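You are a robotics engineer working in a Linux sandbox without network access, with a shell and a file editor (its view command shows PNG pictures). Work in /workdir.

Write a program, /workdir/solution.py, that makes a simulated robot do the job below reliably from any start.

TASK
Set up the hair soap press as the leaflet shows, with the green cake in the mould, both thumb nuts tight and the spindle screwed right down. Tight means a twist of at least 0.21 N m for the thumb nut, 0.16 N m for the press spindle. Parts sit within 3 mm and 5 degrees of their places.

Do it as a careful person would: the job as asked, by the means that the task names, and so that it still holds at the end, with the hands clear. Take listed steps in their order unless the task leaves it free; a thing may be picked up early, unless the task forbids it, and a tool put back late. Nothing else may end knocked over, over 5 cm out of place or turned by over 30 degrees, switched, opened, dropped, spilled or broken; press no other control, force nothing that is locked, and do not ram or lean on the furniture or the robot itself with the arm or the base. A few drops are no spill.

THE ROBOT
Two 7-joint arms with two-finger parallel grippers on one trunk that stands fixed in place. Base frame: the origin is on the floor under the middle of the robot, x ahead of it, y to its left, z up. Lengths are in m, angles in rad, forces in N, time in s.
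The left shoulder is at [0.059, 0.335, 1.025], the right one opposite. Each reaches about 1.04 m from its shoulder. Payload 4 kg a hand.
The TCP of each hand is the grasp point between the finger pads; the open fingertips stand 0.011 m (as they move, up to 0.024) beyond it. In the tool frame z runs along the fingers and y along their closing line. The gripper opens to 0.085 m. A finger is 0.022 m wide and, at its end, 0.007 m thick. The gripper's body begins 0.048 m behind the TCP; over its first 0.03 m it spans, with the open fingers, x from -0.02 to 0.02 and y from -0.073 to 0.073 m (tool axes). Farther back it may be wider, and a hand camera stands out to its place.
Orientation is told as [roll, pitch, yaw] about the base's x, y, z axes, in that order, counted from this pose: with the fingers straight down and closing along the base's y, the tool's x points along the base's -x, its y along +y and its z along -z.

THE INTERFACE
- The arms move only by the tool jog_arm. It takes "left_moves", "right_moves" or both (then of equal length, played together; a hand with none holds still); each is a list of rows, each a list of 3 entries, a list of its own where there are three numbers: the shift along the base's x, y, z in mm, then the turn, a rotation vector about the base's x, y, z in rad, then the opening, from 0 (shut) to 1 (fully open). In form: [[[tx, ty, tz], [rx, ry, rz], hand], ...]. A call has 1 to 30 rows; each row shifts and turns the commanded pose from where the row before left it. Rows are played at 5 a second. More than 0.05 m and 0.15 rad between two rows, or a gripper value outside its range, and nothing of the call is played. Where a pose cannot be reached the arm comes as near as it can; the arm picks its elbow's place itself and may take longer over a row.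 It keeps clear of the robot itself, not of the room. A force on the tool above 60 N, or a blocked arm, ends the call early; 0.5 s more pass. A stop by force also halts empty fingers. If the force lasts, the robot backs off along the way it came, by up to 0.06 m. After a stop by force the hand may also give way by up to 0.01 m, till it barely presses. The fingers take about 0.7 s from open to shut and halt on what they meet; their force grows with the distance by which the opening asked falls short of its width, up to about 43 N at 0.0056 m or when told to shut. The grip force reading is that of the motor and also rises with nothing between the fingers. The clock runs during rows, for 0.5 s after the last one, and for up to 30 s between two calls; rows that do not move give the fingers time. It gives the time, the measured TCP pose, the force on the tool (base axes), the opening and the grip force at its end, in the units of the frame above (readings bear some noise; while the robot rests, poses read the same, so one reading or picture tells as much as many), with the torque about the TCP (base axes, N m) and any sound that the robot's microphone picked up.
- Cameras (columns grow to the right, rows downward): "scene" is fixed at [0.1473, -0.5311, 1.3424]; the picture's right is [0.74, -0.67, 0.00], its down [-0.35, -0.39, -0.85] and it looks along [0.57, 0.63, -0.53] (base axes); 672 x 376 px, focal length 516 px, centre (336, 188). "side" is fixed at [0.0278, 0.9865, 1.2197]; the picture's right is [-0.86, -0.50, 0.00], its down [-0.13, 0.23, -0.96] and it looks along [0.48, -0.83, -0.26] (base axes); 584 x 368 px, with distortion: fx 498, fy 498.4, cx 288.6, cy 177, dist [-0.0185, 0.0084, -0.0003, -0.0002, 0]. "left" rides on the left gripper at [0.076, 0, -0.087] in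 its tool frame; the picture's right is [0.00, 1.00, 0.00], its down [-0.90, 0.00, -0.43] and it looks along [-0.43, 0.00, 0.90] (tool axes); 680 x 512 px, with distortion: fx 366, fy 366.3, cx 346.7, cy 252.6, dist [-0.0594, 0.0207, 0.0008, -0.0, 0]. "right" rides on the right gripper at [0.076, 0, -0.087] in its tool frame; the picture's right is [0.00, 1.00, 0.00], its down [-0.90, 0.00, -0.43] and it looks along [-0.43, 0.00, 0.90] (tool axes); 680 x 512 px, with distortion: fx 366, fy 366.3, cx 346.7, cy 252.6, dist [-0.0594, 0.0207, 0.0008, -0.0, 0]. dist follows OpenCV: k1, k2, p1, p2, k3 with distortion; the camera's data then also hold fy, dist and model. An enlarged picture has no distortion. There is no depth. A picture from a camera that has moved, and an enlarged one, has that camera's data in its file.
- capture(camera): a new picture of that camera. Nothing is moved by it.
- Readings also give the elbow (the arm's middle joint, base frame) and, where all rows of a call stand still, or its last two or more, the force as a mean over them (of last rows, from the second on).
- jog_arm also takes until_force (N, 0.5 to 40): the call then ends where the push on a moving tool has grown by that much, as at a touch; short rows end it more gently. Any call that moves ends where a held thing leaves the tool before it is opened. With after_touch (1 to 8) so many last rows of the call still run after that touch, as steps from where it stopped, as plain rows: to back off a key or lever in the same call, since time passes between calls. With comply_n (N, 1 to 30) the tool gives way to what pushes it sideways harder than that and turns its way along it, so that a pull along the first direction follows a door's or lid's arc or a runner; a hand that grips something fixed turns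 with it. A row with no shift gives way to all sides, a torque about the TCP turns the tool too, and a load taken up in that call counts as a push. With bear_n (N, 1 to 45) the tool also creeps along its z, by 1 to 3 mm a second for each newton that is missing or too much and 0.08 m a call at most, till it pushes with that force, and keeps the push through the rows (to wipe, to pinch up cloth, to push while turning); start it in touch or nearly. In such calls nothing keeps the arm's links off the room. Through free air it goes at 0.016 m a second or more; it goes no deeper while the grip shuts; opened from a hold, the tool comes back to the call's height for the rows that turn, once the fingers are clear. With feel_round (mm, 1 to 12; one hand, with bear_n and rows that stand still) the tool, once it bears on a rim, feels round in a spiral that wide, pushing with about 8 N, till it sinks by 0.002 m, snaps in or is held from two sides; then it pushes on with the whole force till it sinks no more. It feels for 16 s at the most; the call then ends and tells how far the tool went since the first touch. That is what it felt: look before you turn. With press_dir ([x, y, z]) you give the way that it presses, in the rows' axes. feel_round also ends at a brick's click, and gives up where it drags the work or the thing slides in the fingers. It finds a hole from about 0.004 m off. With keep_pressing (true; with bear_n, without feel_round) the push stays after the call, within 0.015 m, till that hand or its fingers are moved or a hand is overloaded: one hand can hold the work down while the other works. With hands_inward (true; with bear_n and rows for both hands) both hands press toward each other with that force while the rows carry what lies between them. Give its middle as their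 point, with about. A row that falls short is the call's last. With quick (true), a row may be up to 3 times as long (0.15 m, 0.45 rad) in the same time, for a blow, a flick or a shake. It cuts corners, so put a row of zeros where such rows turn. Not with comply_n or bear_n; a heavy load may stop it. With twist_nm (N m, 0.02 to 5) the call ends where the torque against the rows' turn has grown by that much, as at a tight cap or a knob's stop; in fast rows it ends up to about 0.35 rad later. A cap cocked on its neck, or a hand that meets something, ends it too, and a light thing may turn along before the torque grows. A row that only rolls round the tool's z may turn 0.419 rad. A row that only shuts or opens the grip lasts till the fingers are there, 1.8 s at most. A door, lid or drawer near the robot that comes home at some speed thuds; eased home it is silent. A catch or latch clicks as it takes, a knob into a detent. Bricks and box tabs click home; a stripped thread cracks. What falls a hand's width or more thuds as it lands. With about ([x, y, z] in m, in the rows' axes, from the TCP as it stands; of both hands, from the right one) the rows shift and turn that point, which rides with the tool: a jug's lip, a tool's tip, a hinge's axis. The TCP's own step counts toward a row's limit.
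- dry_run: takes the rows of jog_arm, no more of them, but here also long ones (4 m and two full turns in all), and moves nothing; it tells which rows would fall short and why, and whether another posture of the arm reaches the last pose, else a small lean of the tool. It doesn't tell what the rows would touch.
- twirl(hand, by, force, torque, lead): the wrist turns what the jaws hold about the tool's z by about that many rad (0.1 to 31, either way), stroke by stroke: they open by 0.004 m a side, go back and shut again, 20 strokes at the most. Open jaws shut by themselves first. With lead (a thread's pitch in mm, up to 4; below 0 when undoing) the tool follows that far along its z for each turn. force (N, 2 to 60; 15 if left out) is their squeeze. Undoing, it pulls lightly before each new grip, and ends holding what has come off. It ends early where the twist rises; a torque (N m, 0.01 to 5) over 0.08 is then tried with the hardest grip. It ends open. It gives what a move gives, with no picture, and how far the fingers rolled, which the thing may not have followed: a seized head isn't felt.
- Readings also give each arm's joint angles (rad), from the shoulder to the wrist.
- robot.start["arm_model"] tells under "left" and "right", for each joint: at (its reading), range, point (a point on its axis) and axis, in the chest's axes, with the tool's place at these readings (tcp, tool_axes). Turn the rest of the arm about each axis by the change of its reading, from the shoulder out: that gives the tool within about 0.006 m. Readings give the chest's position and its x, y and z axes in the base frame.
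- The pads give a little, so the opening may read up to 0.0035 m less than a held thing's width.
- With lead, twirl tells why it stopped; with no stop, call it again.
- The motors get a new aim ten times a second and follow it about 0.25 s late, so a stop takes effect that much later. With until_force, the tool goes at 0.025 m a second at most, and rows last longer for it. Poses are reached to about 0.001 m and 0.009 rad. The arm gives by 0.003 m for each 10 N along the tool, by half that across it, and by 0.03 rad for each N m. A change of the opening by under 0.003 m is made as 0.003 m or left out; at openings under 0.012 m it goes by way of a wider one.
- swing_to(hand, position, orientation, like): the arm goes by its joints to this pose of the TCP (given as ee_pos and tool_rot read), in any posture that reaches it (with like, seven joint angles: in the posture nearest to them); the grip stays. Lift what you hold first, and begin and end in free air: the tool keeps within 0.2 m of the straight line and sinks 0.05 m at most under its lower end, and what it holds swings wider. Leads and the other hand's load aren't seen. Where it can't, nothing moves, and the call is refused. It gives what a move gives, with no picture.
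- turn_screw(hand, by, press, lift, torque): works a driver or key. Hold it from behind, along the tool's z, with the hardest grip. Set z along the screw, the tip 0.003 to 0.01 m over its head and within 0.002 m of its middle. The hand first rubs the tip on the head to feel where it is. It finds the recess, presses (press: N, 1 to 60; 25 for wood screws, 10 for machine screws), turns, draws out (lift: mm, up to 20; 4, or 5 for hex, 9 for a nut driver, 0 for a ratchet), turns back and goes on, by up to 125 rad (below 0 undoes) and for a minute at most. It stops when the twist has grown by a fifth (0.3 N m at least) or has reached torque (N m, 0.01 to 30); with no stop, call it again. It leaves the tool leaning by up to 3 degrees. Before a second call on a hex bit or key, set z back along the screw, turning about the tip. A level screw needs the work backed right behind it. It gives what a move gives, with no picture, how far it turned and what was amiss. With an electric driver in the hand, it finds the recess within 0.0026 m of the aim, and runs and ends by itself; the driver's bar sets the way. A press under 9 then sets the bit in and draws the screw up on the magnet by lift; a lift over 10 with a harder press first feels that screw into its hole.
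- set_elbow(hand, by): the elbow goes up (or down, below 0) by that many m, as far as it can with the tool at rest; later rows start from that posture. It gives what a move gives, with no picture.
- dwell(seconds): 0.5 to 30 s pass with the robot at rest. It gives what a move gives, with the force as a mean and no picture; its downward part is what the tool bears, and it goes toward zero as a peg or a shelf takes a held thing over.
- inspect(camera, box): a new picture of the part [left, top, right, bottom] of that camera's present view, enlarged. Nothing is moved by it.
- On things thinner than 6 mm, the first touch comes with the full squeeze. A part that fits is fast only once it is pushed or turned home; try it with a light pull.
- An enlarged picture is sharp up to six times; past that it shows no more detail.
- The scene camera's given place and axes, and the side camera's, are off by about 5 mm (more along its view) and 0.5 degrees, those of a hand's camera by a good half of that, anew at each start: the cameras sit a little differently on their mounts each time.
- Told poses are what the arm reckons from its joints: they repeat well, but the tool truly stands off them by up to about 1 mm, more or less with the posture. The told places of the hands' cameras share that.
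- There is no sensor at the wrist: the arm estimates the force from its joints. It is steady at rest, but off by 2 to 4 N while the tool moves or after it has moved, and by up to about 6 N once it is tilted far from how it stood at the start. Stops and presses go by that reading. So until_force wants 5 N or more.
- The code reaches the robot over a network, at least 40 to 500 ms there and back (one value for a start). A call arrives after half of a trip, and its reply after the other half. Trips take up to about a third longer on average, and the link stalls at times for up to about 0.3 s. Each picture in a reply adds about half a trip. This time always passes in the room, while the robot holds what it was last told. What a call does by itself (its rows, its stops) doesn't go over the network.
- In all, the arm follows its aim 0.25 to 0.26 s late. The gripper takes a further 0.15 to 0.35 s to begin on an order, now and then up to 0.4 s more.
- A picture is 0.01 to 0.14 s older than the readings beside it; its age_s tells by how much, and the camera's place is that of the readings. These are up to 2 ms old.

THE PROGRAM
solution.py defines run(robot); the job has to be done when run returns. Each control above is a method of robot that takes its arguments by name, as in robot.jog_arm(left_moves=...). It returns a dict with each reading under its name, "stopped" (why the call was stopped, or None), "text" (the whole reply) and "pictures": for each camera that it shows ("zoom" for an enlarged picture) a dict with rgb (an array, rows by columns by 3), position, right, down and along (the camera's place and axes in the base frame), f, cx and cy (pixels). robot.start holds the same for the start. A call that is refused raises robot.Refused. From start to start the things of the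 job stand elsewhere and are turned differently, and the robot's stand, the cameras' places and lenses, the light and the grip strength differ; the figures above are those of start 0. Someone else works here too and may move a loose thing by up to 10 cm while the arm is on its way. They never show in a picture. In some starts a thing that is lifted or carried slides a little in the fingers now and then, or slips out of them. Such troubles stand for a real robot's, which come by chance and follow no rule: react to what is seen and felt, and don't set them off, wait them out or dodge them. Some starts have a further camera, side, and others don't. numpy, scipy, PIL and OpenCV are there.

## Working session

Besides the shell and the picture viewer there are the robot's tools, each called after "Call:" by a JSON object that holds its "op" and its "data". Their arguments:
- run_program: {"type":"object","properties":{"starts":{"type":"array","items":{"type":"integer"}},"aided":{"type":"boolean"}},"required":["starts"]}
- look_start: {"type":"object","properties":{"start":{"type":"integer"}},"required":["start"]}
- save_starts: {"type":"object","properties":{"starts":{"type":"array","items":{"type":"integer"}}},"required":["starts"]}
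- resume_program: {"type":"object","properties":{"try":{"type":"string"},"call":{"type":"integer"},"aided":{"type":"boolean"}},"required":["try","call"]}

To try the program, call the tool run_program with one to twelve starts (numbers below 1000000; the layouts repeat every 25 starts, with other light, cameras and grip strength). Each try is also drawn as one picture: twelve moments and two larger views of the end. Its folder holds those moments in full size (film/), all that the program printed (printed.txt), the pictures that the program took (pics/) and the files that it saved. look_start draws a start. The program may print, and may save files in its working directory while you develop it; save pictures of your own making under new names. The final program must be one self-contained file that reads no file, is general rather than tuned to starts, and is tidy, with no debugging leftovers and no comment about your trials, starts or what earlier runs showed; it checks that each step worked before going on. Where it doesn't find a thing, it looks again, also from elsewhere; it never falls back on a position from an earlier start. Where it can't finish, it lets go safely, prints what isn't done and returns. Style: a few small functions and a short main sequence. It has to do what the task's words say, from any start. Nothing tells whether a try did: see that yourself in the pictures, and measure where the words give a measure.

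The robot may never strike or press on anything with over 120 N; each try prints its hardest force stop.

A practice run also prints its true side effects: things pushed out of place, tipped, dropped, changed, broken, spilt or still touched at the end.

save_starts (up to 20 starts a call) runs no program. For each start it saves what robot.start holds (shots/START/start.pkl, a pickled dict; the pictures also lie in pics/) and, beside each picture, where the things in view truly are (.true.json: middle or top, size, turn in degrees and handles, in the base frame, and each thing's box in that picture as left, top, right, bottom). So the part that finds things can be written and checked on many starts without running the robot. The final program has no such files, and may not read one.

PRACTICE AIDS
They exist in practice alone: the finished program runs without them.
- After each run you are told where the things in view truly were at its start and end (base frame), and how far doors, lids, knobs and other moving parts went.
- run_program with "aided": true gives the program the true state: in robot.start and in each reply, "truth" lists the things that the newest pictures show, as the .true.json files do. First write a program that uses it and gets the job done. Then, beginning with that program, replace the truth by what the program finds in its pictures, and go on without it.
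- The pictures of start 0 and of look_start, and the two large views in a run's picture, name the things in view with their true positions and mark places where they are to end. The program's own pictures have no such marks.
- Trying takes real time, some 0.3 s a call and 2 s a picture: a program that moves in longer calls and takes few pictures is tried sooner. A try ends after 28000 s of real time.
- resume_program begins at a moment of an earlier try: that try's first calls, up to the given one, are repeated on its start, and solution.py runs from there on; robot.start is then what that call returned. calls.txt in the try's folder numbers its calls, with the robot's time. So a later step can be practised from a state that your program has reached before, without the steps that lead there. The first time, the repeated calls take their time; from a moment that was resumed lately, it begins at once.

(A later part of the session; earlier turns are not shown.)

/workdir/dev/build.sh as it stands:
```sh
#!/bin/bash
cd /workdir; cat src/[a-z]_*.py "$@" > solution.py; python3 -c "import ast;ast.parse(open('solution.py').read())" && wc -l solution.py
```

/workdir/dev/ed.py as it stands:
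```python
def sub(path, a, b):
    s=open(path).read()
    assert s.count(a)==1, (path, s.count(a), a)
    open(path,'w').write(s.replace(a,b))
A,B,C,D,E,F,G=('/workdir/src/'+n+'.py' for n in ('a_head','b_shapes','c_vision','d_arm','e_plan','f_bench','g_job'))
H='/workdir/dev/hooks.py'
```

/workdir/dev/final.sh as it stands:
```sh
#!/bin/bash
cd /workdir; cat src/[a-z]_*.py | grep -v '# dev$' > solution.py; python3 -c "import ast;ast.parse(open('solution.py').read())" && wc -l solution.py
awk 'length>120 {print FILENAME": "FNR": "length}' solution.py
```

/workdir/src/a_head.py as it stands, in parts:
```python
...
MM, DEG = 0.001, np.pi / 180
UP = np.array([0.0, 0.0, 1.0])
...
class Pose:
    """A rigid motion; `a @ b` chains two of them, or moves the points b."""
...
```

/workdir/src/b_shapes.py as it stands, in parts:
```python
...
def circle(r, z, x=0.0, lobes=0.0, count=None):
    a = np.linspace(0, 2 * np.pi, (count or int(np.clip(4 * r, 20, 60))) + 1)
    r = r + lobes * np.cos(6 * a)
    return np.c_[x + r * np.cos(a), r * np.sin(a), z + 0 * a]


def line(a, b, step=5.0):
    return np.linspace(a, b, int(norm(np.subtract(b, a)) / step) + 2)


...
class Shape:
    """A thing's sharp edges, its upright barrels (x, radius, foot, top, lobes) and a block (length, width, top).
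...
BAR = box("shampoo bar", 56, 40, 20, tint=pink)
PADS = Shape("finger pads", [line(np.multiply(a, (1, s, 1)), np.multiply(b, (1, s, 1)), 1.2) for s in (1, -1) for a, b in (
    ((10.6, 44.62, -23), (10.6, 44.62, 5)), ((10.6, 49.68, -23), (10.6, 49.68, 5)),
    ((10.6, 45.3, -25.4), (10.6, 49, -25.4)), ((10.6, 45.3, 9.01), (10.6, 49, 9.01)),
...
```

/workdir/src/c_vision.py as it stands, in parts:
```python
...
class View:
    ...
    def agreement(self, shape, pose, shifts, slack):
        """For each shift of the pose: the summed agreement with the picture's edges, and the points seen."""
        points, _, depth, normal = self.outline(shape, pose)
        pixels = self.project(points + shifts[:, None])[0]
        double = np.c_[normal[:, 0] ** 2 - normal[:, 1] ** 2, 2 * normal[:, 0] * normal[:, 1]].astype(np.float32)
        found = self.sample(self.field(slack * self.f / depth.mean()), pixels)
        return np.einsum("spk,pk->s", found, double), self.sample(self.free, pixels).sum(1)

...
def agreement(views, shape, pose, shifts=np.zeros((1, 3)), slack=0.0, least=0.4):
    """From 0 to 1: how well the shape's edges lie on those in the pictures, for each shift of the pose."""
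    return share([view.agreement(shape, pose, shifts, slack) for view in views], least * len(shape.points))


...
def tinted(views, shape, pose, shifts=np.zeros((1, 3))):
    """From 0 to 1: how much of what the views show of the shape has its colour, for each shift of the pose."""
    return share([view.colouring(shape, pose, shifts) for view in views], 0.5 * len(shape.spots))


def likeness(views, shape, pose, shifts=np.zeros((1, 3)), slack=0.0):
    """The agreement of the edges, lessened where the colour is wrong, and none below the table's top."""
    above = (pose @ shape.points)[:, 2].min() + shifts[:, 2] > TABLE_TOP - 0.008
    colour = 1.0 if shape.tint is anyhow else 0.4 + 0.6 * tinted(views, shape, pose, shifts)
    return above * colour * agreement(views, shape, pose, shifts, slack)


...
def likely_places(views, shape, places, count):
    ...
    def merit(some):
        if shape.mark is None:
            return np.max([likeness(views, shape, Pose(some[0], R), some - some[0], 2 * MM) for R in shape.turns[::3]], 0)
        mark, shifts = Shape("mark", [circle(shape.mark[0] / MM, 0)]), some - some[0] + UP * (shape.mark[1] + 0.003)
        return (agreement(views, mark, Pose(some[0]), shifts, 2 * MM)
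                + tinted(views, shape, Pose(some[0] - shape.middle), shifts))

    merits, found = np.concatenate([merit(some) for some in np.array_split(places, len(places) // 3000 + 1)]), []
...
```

```bash
cd /workdir/dev; cat > p6.py <<'EOF'
from ed import *
sub(B, '''PADS = Shape("finger pads", [line(np.multiply(a, (1, s, 1)), np.multiply(b, (1, s, 1)), 1.2) for s in (1, -1) for a, b in (
''', '''PADS = Shape("finger pads", [line(*np.multiply(ends, (1, s, 1)), 1.2) for s in (1, -1) for ends in (
''')
sub(C, '''        if shape.mark is None:
            return np.max([likeness(views, shape, Pose(some[0], R), some - some[0], 2 * MM) for R in shape.turns[::3]], 0)
        mark, shifts = Shape("mark", [circle(shape.mark[0] / MM, 0)]), some - some[0] + UP * (shape.mark[1] + 0.003)
        return (agreement(views, mark, Pose(some[0]), shifts, 2 * MM)
                + tinted(views, shape, Pose(some[0] - shape.middle), shifts))
''', '''        first, shifts = some[0], some - some[0]
        if shape.mark is None:
            return np.max([likeness(views, shape, Pose(first, R), shifts, 2 * MM) for R in shape.turns[::3]], 0)
        mark, centre = Shape("mark", [circle(shape.mark[0] / MM, 0)]), first + UP * (shape.mark[1] + 0.003)
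        return (agreement(views, mark, Pose(centre), shifts, 2 * MM)
                + tinted(views, shape, Pose(centre - shape.middle), shifts))
''')
EOF
PYTHONPATH=. python3 p6.py; ./final.sh; cd ..; dev/build.sh dev/hooks.py
```

```text
1122 solution.py
1254 solution.py
```

Call:
{"op": "run_program", "data": {"starts": [4,6,29,31], "aided": true}}

```text
start 4: the program ran to its end; ended at 1480 s after 577 calls; force stops 0; side effects: none; picture: runs/040_start4/film.png
truly, at the start (base frame, m): press base middle [0.718, 0.137, 0.808], turned -89.0 degrees; flower die middle [0.543, 0.358, 0.763], turned 19.0 degrees; mould ring middle [0.72, 0.292, 0.776], turned -89.0 degrees; soap cake middle [0.654, 0.39, 0.764], turned -166.0 degrees; press piston middle [0.743, 0.399, 0.767], turned -88.0 degrees; press bridge middle [0.594, 0.134, 0.761], turned -89.0 degrees; thumb nut middle [0.606, -0.006, 0.761], turned -52.0 degrees; thumb nut middle [0.667, -0.053, 0.761], turned -148.0 degrees; press spindle middle [0.737, -0.111, 0.775], turned -22.0 degrees; shampoo bar middle [0.638, -0.19, 0.755], turned -94.0 degrees; parts stand middle [0.742, -0.043, 0.766], turned -89.0 degrees; green mailer left inner wall middle [0.658, -0.301, 0.746], turned to 0.0 degrees (shut 90.0, open 0.0); hair oil carton middle [0.758, -0.185, 0.756], turned -94.0 degrees; green mailer left front ear middle [0.571, -0.38, 0.746], turned to -0.0 degrees (shut 90.0, open 0.0); green mailer left wall top middle [0.658, -0.335, 0.746], turned to 0.0 degrees (shut 90.0, open 0.0)
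truly, at the end (base frame, m): press base middle [0.719, 0.136, 0.808], turned -89.0 degrees; flower die middle [0.719, 0.136, 0.772], turned -24.0 degrees; mould ring middle [0.719, 0.136, 0.793], turned -123.0 degrees; soap cake middle [0.718, 0.137, 0.792], turned 173.0 degrees; press piston middle [0.72, 0.136, 0.819], turned -116.0 degrees; press bridge middle [0.72, 0.137, 0.846], turned -89.0 degrees; thumb nut middle [0.718, 0.206, 0.86], turned -47.0 degrees; thumb nut middle [0.721, 0.067, 0.86], turned 131.0 degrees; press spindle middle [0.738, -0.109, 0.775], turned 67.0 degrees; green mailer front wall middle [0.57, -0.5, 0.746], turned to 0.0 degrees (shut 90.0, open 0.0); green mailer left front ear middle [0.571, -0.38, 0.746], turned to -0.0 degrees (shut 90.0, open 0.0); green mailer right front ear middle [0.571, -0.62, 0.746], turned to -0.0 degrees (shut 90.0, open 0.0); green mailer middle [0.658, -0.5, 0.746], turned -90.0 degrees; green mailer left outer wall middle [0.658, -0.37, 0.746], turned to -0.0 degrees (shut 90.0, open 0.0); green mailer right outer wall middle [0.658, -0.63, 0.746], turned to -0.0 degrees (shut 90.0, open 0.0); green mailer left wall top middle [0.658, -0.335, 0.746], turned to 0.0 degrees (shut 90.0, open 0.0)
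truly, parts that move: green mailer left inner wall turns from 90 (shut) to 0 (open) degrees: 0 at the start, 0 to 0 on the way, 0 at the end; green mailer left front ear turns from 90 (shut) to 0 (open) degrees: -0 at the start, -0 to -0 on the way, -0 at the end; green mailer left wall top turns from 90 (shut) to 0 (open) degrees: 0 at the start, 0 to 0 on the way, 0 at the end; green mailer left outer wall turns from 90 (shut) to 0 (open) degrees: -0 at the start, -0 to -0 on the way, -0 at the end; green mailer front wall turns from 90 (shut) to 0 (open) degrees: 0 at the start, 0 to 0 on the way, 0 at the end; green mailer right front ear turns from 90 (shut) to 0 (open) degrees: -0 at the start, -0 to -0 on the way, -0 at the end; green mailer right outer wall turns from 90 (shut) to 0 (open) degrees: -0 at the start, -0 to -0 on the way, -0 at the end; green mailer right wall top turns from 90 (shut) to 0 (open) degrees: 0 at the start, 0 to 0 on the way, 0 at the end
 nut.
survey press base 0.17 [720 137 808] tilt 0.0 err [1.2 1.3 0.2] tilt 0
survey parts stand 0.75 [742 -44 766] tilt 0.0 err [ 0.  -0.7  0.5] tilt 0
survey press spindle 0.23 [ 738 -110  776] tilt 86.1 err [-0.3 -0.7  0.8] tilt 90
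survey shampoo bar 0.76 [ 638 -191  754] tilt 0.0 err [ 0.4 -0.6 -0.8] tilt 0
survey hair oil carton 0.66 [ 758 -185  756] tilt 0.0 err [-0.4 -0.2 -0.3] tilt 0
strokes left lean 36 [ 48.18 -91.82]
base press base 0.48 [720 136 810] tilt 0.0 err [ 1.  -0.1  2.3] tilt 0 rel [-1.4  0.2  2.1] yaw 0.29
Trouble: the fingers did not close on the thumb nut.
survey press base 0.15 [720 136 808] tilt 0.0 err [ 0.7  0.1 -0.2] tilt 0
survey parts stand 0.81 [742 -44 767] tilt 0.0 err [-0.5 -1.3  0.9] tilt 0
survey press spindle 0.23 [ 737 -111  775] tilt 89.5 err [-0.8 -1.8  0.4] tilt 90
survey shampoo bar 0.74 [ 637 -191  756] tilt 0.0 err [-1.2 -1.2  1.3] tilt 0
survey hair oil carton 0.70 [ 757 -186  757] tilt 0.0 err [-1.3 -1.1  0.8] tilt 0
strokes left lean 24 [ 48.08 -91.92]
base press base 0.48 [721 136 809] tilt 0.0 err [1.9 0.4 1.2] tilt 0 rel [ 0.2 -1.2  1.4] yaw 0.36
   [stop 533] stopped in row 2 (left hand): the held thing left the tool; the commanded pose is now the measured one
Trouble: the fingers did not close on the thumb nut.
survey press base 0.18 [719 137 810] tilt 0.0 err [0.4 0.7 2.2] tilt 0
survey parts stand 0.77 [744 -44 768] tilt 0.0 err [ 1.7 -1.   1.6] tilt 0
survey press spindle 0.25 [ 738 -110  776] tilt 89.5 err [-0.1 -0.9  0.5] tilt 90
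survey shampoo bar 0.76 [ 638 -191  755] tilt 0.0 err [-0.4 -0.7  0.3] tilt 0
survey hair oil carton 0.69 [ 757 -185  756] tilt 0.0 err [-0.9 -0.4  0.4] tilt 0
strokes right lean 24 [ 81.37 -18.63]
base press base 0.44 [719 137 808] tilt 0.0 err [0.1 0.7 0.1] tilt 0 rel [ 0.   0.3 -2. ] yaw -0.00
   [stop 558] stopped in row 2 (right hand): the held thing left the tool; the commanded pose is now the measured one
Trouble: the fingers did not close on the thumb nut.
survey press base 0.15 [720 135 808] tilt 0.0 err [ 0.7 -0.6 -0.2] tilt 0
survey parts stand 0.80 [742 -44 767] tilt 0.0 err [-0.1 -0.9  0.8] tilt 0
survey press spindle 0.24 [ 738 -110  777] tilt 86.6 err [-0.4 -1.1  1.6] tilt 90
survey shampoo bar 0.75 [ 637 -191  757] tilt 0.0 err [-0.8 -0.8  1.9] tilt 0
survey hair oil carton 0.70 [ 757 -186  757] tilt 0.0 err [-1.1 -0.8  1.2] tilt 0
Stopped: the thumb nut is not tight. Not done: thumb nut, press spindle.
=== checkpoint 8 calls 577 time 1480.2 real 999 cpu 327

start 6: the program ran to its end; ended at 1724 s after 655 calls; force stops 0; side effects: none; picture: runs/040_start6/film.png
truly, at the start (base frame, m): press base middle [0.708, -0.027, 0.808], turned -90.0 degrees; flower die middle [0.571, 0.17, 0.763], turned -38.0 degrees; mould ring middle [0.712, 0.128, 0.776], turned -90.0 degrees; soap cake middle [0.647, 0.188, 0.765], turned -90.0 degrees; press piston middle [0.718, 0.215, 0.77], turned -143.0 degrees; press bridge middle [0.551, -0.018, 0.761], turned 89.0 degrees; thumb nut middle [0.589, -0.138, 0.761], turned -174.0 degrees; thumb nut middle [0.546, -0.263, 0.761], turned 68.0 degrees; press spindle middle [0.665, -0.197, 0.768], turned -31.0 degrees; shampoo bar middle [0.638, -0.34, 0.755], turned -94.0 degrees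; parts stand middle [0.728, -0.207, 0.766], turned -90.0 degrees; work board middle [0.773, -0.027, 0.749], turned -90.0 degrees; green mailer left inner wall middle [0.658, -0.451, 0.746], turned to 0.0 degrees (shut 90.0, open 0.0); hair oil carton middle [0.758, -0.335, 0.756], turned -94.0 degrees; green mailer left front ear middle [0.572, -0.53, 0.746], turned to -0.0 degrees (shut 90.0, open 0.0); green mailer left wall top middle [0.658, -0.485, 0.746], turned to 0.0 degrees (shut 90.0, open 0.0)
truly, at the end (base frame, m): press base middle [0.708, -0.027, 0.808], turned -90.0 degrees; flower die middle [0.708, -0.027, 0.772], turned -38.0 degrees; mould ring middle [0.708, -0.027, 0.793], turned -121.0 degrees; soap cake middle [0.708, -0.026, 0.792], turned -111.0 degrees; press piston middle [0.709, -0.027, 0.819], turned -159.0 degrees; press bridge middle [0.709, -0.027, 0.846], turned 90.0 degrees; thumb nut middle [0.709, 0.043, 0.86], turned -177.0 degrees; thumb nut middle [0.708, -0.097, 0.86], turned 55.0 degrees; press spindle middle [0.709, -0.027, 0.862], turned 128.0 degrees; green mailer left front ear middle [0.572, -0.53, 0.746], turned to -0.0 degrees (shut 90.0, open 0.0); green mailer left wall top middle [0.658, -0.485, 0.746], turned to 0.0 degrees (shut 90.0, open 0.0); green mailer left outer wall middle [0.658, -0.52, 0.746], turned to -0.0 degrees (shut 90.0, open 0.0); green mailer left inner wall middle [0.658, -0.451, 0.746], turned to 0.0 degrees (shut 90.0, open 0.0); green mailer front wall middle [0.571, -0.65, 0.746], turned to 0.0 degrees (shut 90.0, open 0.0); shampoo bar middle [0.638, -0.34, 0.755], turned -94.0 degrees; green mailer middle [0.658, -0.65, 0.746], turned -90.0 degrees
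truly, parts that move: green mailer left inner wall turns from 90 (shut) to 0 (open) degrees: 0 at the start, 0 to 0 on the way, 0 at the end; green mailer left front ear turns from 90 (shut) to 0 (open) degrees: -0 at the start, -0 to -0 on the way, -0 at the end; green mailer left wall top turns from 90 (shut) to 0 (open) degrees: 0 at the start, 0 to 0 on the way, 0 at the end; green mailer left outer wall turns from 90 (shut) to 0 (open) degrees: -0 at the start, -0 to -0 on the way, -0 at the end; green mailer front wall turns from 90 (shut) to 0 (open) degrees: 0 at the start, 0 to 0 on the way, 0 at the end
[ 0.9 -3.6 -0.6]
  stroke 120 stop 0 at 0.36 z 5.9 [2.7 0.2 0.3]
  stroke 120 stop 0 at 0.36 z 5.3 [-2.5 -2.9  0.7]
  stroke 120 stop 0 at 0.36 z 4.7 [-2.6 -2.7  0.6]
  stroke 120 stop 0 at 0.36 z 4.2 [-1.9 -2.4  0.2]
  stroke 120 stop 0 at 0.36 z 3.6 [-2.6 -1.9 -1.7]
  stroke 120 stop 0 at 0.36 z 3.0 [-1.4 -3.9 -3.4]
  stroke 120 stop 0 at 0.36 z 2.4 [ 1.2 -2.6  0.4]
  stroke 120 stop 0 at 0.36 z 1.8 [ 0.3 -3.7 -0.4]
  stroke 120 stop 0 at 0.36 z 1.2 [-2.4 -3.2 -0.1]
  stroke 120 stop 0 at 0.36 z 0.7 [ 3.4 -0.4 -0.7]
   [stop 618] stopped in row 16 (right hand): the torque grew by the amount asked; the commanded pose is now the measured one
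  stroke 114 stop 1 at 0.36 z 0.1 [-0.9 -0.5  0.6]
   [stop 622] stopped in row 3 (right hand): the torque grew by the amount asked; the commanded pose is now the measured one
  stroke 11 stop 1 at 0.36 z 0.0 [-1.2 -0.6  1.5]
   [stop 626] stopped in row 3 (right hand): the torque grew by the amount asked; the commanded pose is now the measured one
  stroke 13 stop 1 at 0.36 z 0.0 [-0.2 -0.5  1. ]
   [stop 630] stopped in row 3 (right hand): the torque grew by the amount asked; the commanded pose is now the measured one
  stroke 12 stop 1 at 0.36 z 0.0 [-0.2 -0.5 -0.2]
   [stop 634] stopped in row 2 (right hand): the torque grew by the amount asked; the commanded pose is now the measured one
  stroke 2 stop 1 at 0.16 z 0.0 [1.6 0.4 0.5]
   [stop 638] stopped in row 2 (right hand): the torque grew by the amount asked; the commanded pose is now the measured one
  stroke 1 stop 1 at 0.16 z 0.0 [ 2.2 -0.1  0.2]
   [stop 642] stopped in row 3 (right hand): the torque grew by the amount asked; the commanded pose is now the measured one
  stroke 5 stop 1 at 0.16 z 0.0 [0.6 0.1 0.2]
   [stop 646] stopped in row 2 (right hand): the torque grew by the amount asked; the commanded pose is now the measured one
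  stroke 1 stop 1 at 0.16 z 0.0 [0.2 0.2 0.4]
base press base 0.34 [708 -26 808] tilt 0.0 err [0.4 0.8 0.1] tilt 0 rel [-0.1  0.  -0.1] yaw -0.10
ON PRESS press spindle 0.67 [709 -26 862] tilt 0.0 err [-0.2  1.1 -0.4] tilt 0 rel [ 0.3 -0.3 80.3] yaw -51.74
=== checkpoint 9 calls 655 time 1723.6 real 1042 cpu 126
TRUE {'base': [[0.0, 0.0, 0.0, 0]], 'die': [[0.0, 0.0, -36.0, 0]], 'ring': [[0.0, 0.0, -15.0, 0]], 'cake': [[0.0, 1.0, -16.0, 0]], 'piston': [[1.0, 0.0, 11.0, 0]], 'bridge': [[1.0, 0.0, 38.0, 0]], 'nut': [[1.0, 70.0, 52.0, 0], [0.0, -70.0, 52.0, 0]], 'spindle': [[1.0, 0.0, 54.0, 0]], 'board': [[65.0, 0.0, -59.0, 0]]}

start 29: the program ran to its end; ended at 1354 s after 553 calls; force stops 0; side effects: none; picture: runs/040_start29/film.png
truly, at the start (base frame, m): press base middle [0.718, 0.137, 0.808], turned -89.0 degrees; flower die middle [0.543, 0.358, 0.763], turned 19.0 degrees; mould ring middle [0.72, 0.292, 0.776], turned -89.0 degrees; soap cake middle [0.654, 0.391, 0.764], turned -166.0 degrees; press piston middle [0.743, 0.399, 0.767], turned -88.0 degrees; press bridge middle [0.593, 0.134, 0.761], turned -89.0 degrees; thumb nut middle [0.606, -0.005, 0.761], turned -52.0 degrees; thumb nut middle [0.667, -0.053, 0.761], turned -148.0 degrees; press spindle middle [0.737, -0.11, 0.775], turned -22.0 degrees; shampoo bar middle [0.638, -0.19, 0.755], turned -94.0 degrees; parts stand middle [0.742, -0.043, 0.766], turned -89.0 degrees; green mailer left inner wall middle [0.658, -0.301, 0.746], turned to 0.0 degrees (shut 90.0, open 0.0); green mailer left front ear middle [0.571, -0.38, 0.746], turned to -0.0 degrees (shut 90.0, open 0.0); hair oil carton middle [0.758, -0.185, 0.756], turned -94.0 degrees; green mailer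 left wall top middle [0.658, -0.335, 0.746], turned to 0.0 degrees (shut 90.0, open 0.0); green mailer left outer wall middle [0.658, -0.37, 0.746], turned to -0.0 degrees (shut 90.0, open 0.0)
truly, at the end (base frame, m): press base middle [0.719, 0.137, 0.808], turned -89.0 degrees; flower die middle [0.72, 0.136, 0.772], turned -26.0 degrees; mould ring middle [0.72, 0.136, 0.793], turned -129.0 degrees; soap cake middle [0.72, 0.138, 0.792], turned 175.0 degrees; press piston middle [0.72, 0.135, 0.819], turned -108.0 degrees; press bridge middle [0.72, 0.137, 0.846], turned -89.0 degrees; thumb nut middle [0.718, 0.207, 0.86], turned -49.0 degrees; thumb nut middle [0.721, 0.067, 0.86], turned -151.0 degrees; press spindle middle [0.72, 0.137, 0.862], turned -97.0 degrees; green mailer front wall middle [0.57, -0.5, 0.746], turned to 0.0 degrees (shut 90.0, open 0.0); green mailer right front ear middle [0.572, -0.62, 0.746], turned to -0.0 degrees (shut 90.0, open 0.0); green mailer left front ear middle [0.571, -0.38, 0.746], turned to -0.0 degrees (shut 90.0, open 0.0); green mailer middle [0.658, -0.5, 0.746], turned -90.0 degrees; green mailer right outer wall middle [0.658, -0.63, 0.746], turned to -0.0 degrees (shut 90.0, open 0.0); green mailer left outer wall middle [0.658, -0.37, 0.746], turned to -0.0 degrees (shut 90.0, open 0.0); green mailer right wall top middle [0.658, -0.665, 0.746], turned to 0.0 degrees (shut 90.0, open 0.0)
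truly, parts that move: green mailer left inner wall turns from 90 (shut) to 0 (open) degrees: 0 at the start, 0 to 0 on the way, 0 at the end; green mailer left front ear turns from 90 (shut) to 0 (open) degrees: -0 at the start, -0 to -0 on the way, -0 at the end; green mailer left wall top turns from 90 (shut) to 0 (open) degrees: 0 at the start, 0 to 0 on the way, 0 at the end; green mailer left outer wall turns from 90 (shut) to 0 (open) degrees: -0 at the start, -0 to -0 on the way, -0 at the end; green mailer front wall turns from 90 (shut) to 0 (open) degrees: 0 at the start, 0 to 0 on the way, 0 at the end; green mailer right outer wall turns from 90 (shut) to 0 (open) degrees: -0 at the start, -0 to -0 on the way, -0 at the end; green mailer back wall turns from 90 (shut) to 0 (open) degrees: -0 at the start, -0 to -0 on the way, -0 at the end; green mailer right front ear turns from 90 (shut) to 0 (open) degrees: -0 at the start, -0 to -0 on the way, -0 at the end
0 at 0.36 z 7.3 [-3.6  0.3  0.5]
  stroke 140 stop 0 at 0.36 z 6.6 [-1.1  0.7  3.5]
  stroke 140 stop 0 at 0.36 z 5.9 [-1.8  1.4  1.7]
  stroke 140 stop 0 at 0.36 z 5.2 [-4.4  3.5  2. ]
  stroke 140 stop 0 at 0.36 z 4.6 [0.8 0.3 1.1]
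  stroke 140 stop 0 at 0.36 z 3.9 [-3.9  2.7  1.1]
  stroke 140 stop 0 at 0.36 z 3.2 [-2.6  3.3  1. ]
  stroke 140 stop 0 at 0.36 z 2.5 [-2.5 -0.3  2.9]
  stroke 140 stop 0 at 0.36 z 1.8 [-3.   3.8 -0.1]
  stroke 140 stop 0 at 0.36 z 1.2 [-1.9  2.3  1.8]
  stroke 140 stop 0 at 0.36 z 0.5 [-2.2  2.1  0.9]
   [stop 516] stopped in row 9 (left hand): the torque grew by the amount asked; the commanded pose is now the measured one
  stroke 58 stop 1 at 0.36 z 0.0 [ 1.2 -0.9  1. ]
   [stop 520] stopped in row 2 (left hand): the torque grew by the amount asked; the commanded pose is now the measured one
  stroke 3 stop 1 at 0.36 z 0.0 [0.2 0.2 1.4]
   [stop 524] stopped in row 3 (left hand): the torque grew by the amount asked; the commanded pose is now the measured one
  stroke 5 stop 1 at 0.36 z 0.0 [1.7 0.3 2.9]
   [stop 528] stopped in row 3 (left hand): the torque grew by the amount asked; the commanded pose is now the measured one
  stroke 6 stop 1 at 0.36 z 0.0 [1.5 0.6 1.5]
   [stop 532] stopped in row 2 (left hand): the torque grew by the amount asked; the commanded pose is now the measured one
  stroke 1 stop 1 at 0.16 z 0.0 [0.3 0.9 0.1]
   [stop 536] stopped in row 2 (left hand): the torque grew by the amount asked; the commanded pose is now the measured one
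  stroke 0 stop 1 at 0.16 z 0.0 [-1.3  1.6  0.8]
   [stop 540] stopped in row 2 (left hand): the torque grew by the amount asked; the commanded pose is now the measured one
  stroke 2 stop 1 at 0.16 z 0.0 [-0.6  2.   2.1]
   [stop 544] stopped in row 2 (left hand): the torque grew by the amount asked; the commanded pose is now the measured one
  stroke 1 stop 1 at 0.16 z 0.0 [2.  0.1 1.5]
base press base 0.54 [720 137 808] tilt 0.0 err [1.1 0.2 0.3] tilt 0 rel [-0.2 -0.3 -0.4] yaw -0.12
ON PRESS press spindle 0.69 [721 137 862] tilt 0.0 err [ 0.8  0.3 -0.2] tilt 0 rel [ 0.  -0.7 80.2] yaw -97.85
=== checkpoint 9 calls 553 time 1354.2 real 809 cpu 111
TRUE {'base': [[0.0, 0.0, 0.0, 0]], 'die': [[1.0, -1.0, -36.0, 0]], 'ring': [[1.0, -1.0, -15.0, 0]], 'cake': [[1.0, 1.0, -16.0, 0]], 'piston': [[1.0, -2.0, 11.0, 0]], 'bridge': [[1.0, 0.0, 38.0, 0]], 'nut': [[-1.0, 70.0, 52.0, 0], [2.0, -70.0, 52.0, 0]], 'spindle': [[1.0, 0.0, 54.0, 0]], 'board': [[65.0, 1.0, -59.0, 0]]}

start 31: the program ran to its end; ended at 2140 s after 788 calls; force stops 0; side effects: none; picture: runs/040_start31/film.png
truly, at the start (base frame, m): press base middle [0.708, -0.027, 0.808], turned -90.0 degrees; flower die middle [0.571, 0.17, 0.763], turned -38.0 degrees; mould ring middle [0.712, 0.128, 0.776], turned -90.0 degrees; soap cake middle [0.647, 0.188, 0.765], turned -90.0 degrees; press piston middle [0.718, 0.215, 0.77], turned -143.0 degrees; press bridge middle [0.551, -0.018, 0.761], turned 89.0 degrees; thumb nut middle [0.589, -0.138, 0.761], turned -174.0 degrees; thumb nut middle [0.546, -0.263, 0.761], turned 68.0 degrees; press spindle middle [0.665, -0.197, 0.768], turned -31.0 degrees; shampoo bar middle [0.638, -0.34, 0.755], turned -94.0 degrees; parts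 stand middle [0.728, -0.207, 0.766], turned -90.0 degrees; green mailer left inner wall middle [0.658, -0.451, 0.746], turned to 0.0 degrees (shut 90.0, open 0.0); hair oil carton middle [0.758, -0.335, 0.756], turned -94.0 degrees; work board middle [0.773, -0.027, 0.749], turned -90.0 degrees; green mailer left wall top middle [0.658, -0.485, 0.746], turned to 0.0 degrees (shut 90.0, open 0.0); green mailer left front ear middle [0.572, -0.53, 0.746], turned to -0.0 degrees (shut 90.0, open 0.0)
truly, at the end (base frame, m): press base middle [0.708, -0.027, 0.808], turned -90.0 degrees; flower die middle [0.708, -0.027, 0.772], turned -40.0 degrees; mould ring middle [0.708, -0.028, 0.793], turned -122.0 degrees; soap cake middle [0.708, -0.026, 0.792], turned -104.0 degrees; press piston middle [0.708, -0.027, 0.819], turned -142.0 degrees; press bridge middle [0.709, -0.028, 0.846], turned 90.0 degrees; thumb nut middle [0.709, 0.043, 0.86], turned -174.0 degrees; thumb nut middle [0.708, -0.097, 0.86], turned 58.0 degrees; press spindle middle [0.709, -0.028, 0.862], turned 123.0 degrees; green mailer left front ear middle [0.572, -0.53, 0.746], turned to -0.0 degrees (shut 90.0, open 0.0); green mailer left wall top middle [0.658, -0.485, 0.746], turned to 0.0 degrees (shut 90.0, open 0.0); green mailer left outer wall middle [0.658, -0.52, 0.746], turned to -0.0 degrees (shut 90.0, open 0.0); green mailer left inner wall middle [0.658, -0.451, 0.746], turned to 0.0 degrees (shut 90.0, open 0.0); green mailer front wall middle [0.571, -0.65, 0.746], turned to 0.0 degrees (shut 90.0, open 0.0); shampoo bar middle [0.638, -0.34, 0.755], turned -94.0 degrees; green mailer middle [0.658, -0.65, 0.746], turned -90.0 degrees
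truly, parts that move: green mailer left inner wall turns from 90 (shut) to 0 (open) degrees: 0 at the start, 0 to 0 on the way, 0 at the end; green mailer left wall top turns from 90 (shut) to 0 (open) degrees: 0 at the start, 0 to 0 on the way, 0 at the end; green mailer left front ear turns from 90 (shut) to 0 (open) degrees: -0 at the start, -0 to -0 on the way, -0 at the end; green mailer left outer wall turns from 90 (shut) to 0 (open) degrees: -0 at the start, -0 to -0 on the way, -0 at the end; green mailer front wall turns from 90 (shut) to 0 (open) degrees: 0 at the start, 0 to 0 on the way, 0 at the end
 at 0.36 z 4.2 [-2.7 -3.3  0.9]
   [stop 723] stopped in row 15 (right hand): the torque grew by the amount asked; the commanded pose is now the measured one
  stroke 98 stop 1 at 0.36 z 3.6 [ 1.5 -1.6  0. ]
  stroke 120 stop 0 at 0.36 z 3.1 [ 2.1 -0.2  2.6]
  stroke 120 stop 0 at 0.36 z 2.5 [-0.1 -0.6 -0.4]
  stroke 120 stop 0 at 0.36 z 1.9 [ 2.9 -2.9  0. ]
  stroke 120 stop 0 at 0.36 z 1.4 [ 1.4 -1.8  0.9]
  stroke 120 stop 0 at 0.36 z 0.8 [ 3.4 -1.8 -0.5]
  stroke 120 stop 0 at 0.36 z 0.2 [ 2.  -2.2  1.2]
   [stop 751] stopped in row 4 (right hand): the torque grew by the amount asked; the commanded pose is now the measured one
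  stroke 22 stop 1 at 0.36 z 0.0 [ 0.9 -0.4  0.6]
   [stop 755] stopped in row 3 (right hand): the torque grew by the amount asked; the commanded pose is now the measured one
  stroke 12 stop 1 at 0.36 z 0.0 [0.2 0.9 1.4]
   [stop 759] stopped in row 3 (right hand): the torque grew by the amount asked; the commanded pose is now the measured one
  stroke 13 stop 1 at 0.36 z 0.0 [-0.1  0.5  0.5]
   [stop 763] stopped in row 3 (right hand): the torque grew by the amount asked; the commanded pose is now the measured one
  stroke 11 stop 1 at 0.36 z 0.0 [-0.7 -1.6  1. ]
   [stop 767] stopped in row 2 (right hand): the torque grew by the amount asked; the commanded pose is now the measured one
  stroke 1 stop 1 at 0.16 z 0.0 [ 1.5 -0.8  1.7]
   [stop 771] stopped in row 2 (right hand): the torque grew by the amount asked; the commanded pose is now the measured one
  stroke 1 stop 1 at 0.16 z 0.0 [ 0.4 -0.4  2. ]
   [stop 775] stopped in row 2 (right hand): the torque grew by the amount asked; the commanded pose is now the measured one
  stroke 1 stop 1 at 0.16 z 0.0 [ 0.4 -0.3  1.5]
   [stop 779] stopped in row 2 (right hand): the torque grew by the amount asked; the commanded pose is now the measured one
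  stroke 1 stop 1 at 0.16 z 0.0 [-0.4 -1.   1.6]
base press base 0.43 [709 -27 808] tilt 0.0 err [ 0.9  0.2 -0.5] tilt 0 rel [-0.4  0.1 -0.3] yaw -0.08
ON PRESS press spindle 0.52 [709 -28 862] tilt 0.0 err [-0.2  0.3  0. ] tilt 0 rel [-0.9  0.  81.3] yaw -57.01
=== checkpoint 9 calls 788 time 2140.1 real 1319 cpu 229
TRUE {'base': [[0.0, 0.0, 0.0, 0]], 'die': [[0.0, 0.0, -36.0, 0]], 'ring': [[0.0, -1.0, -15.0, 0]], 'cake': [[0.0, 1.0, -16.0, 0]], 'piston': [[0.0, 0.0, 11.0, 0]], 'bridge': [[1.0, -1.0, 38.0, 0]], 'nut': [[1.0, 70.0, 52.0, 0], [0.0, -70.0, 52.0, 0]], 'spindle': [[1.0, -1.0, 54.0, 0]], 'board': [[65.0, 0.0, -59.0, 0]]}
```

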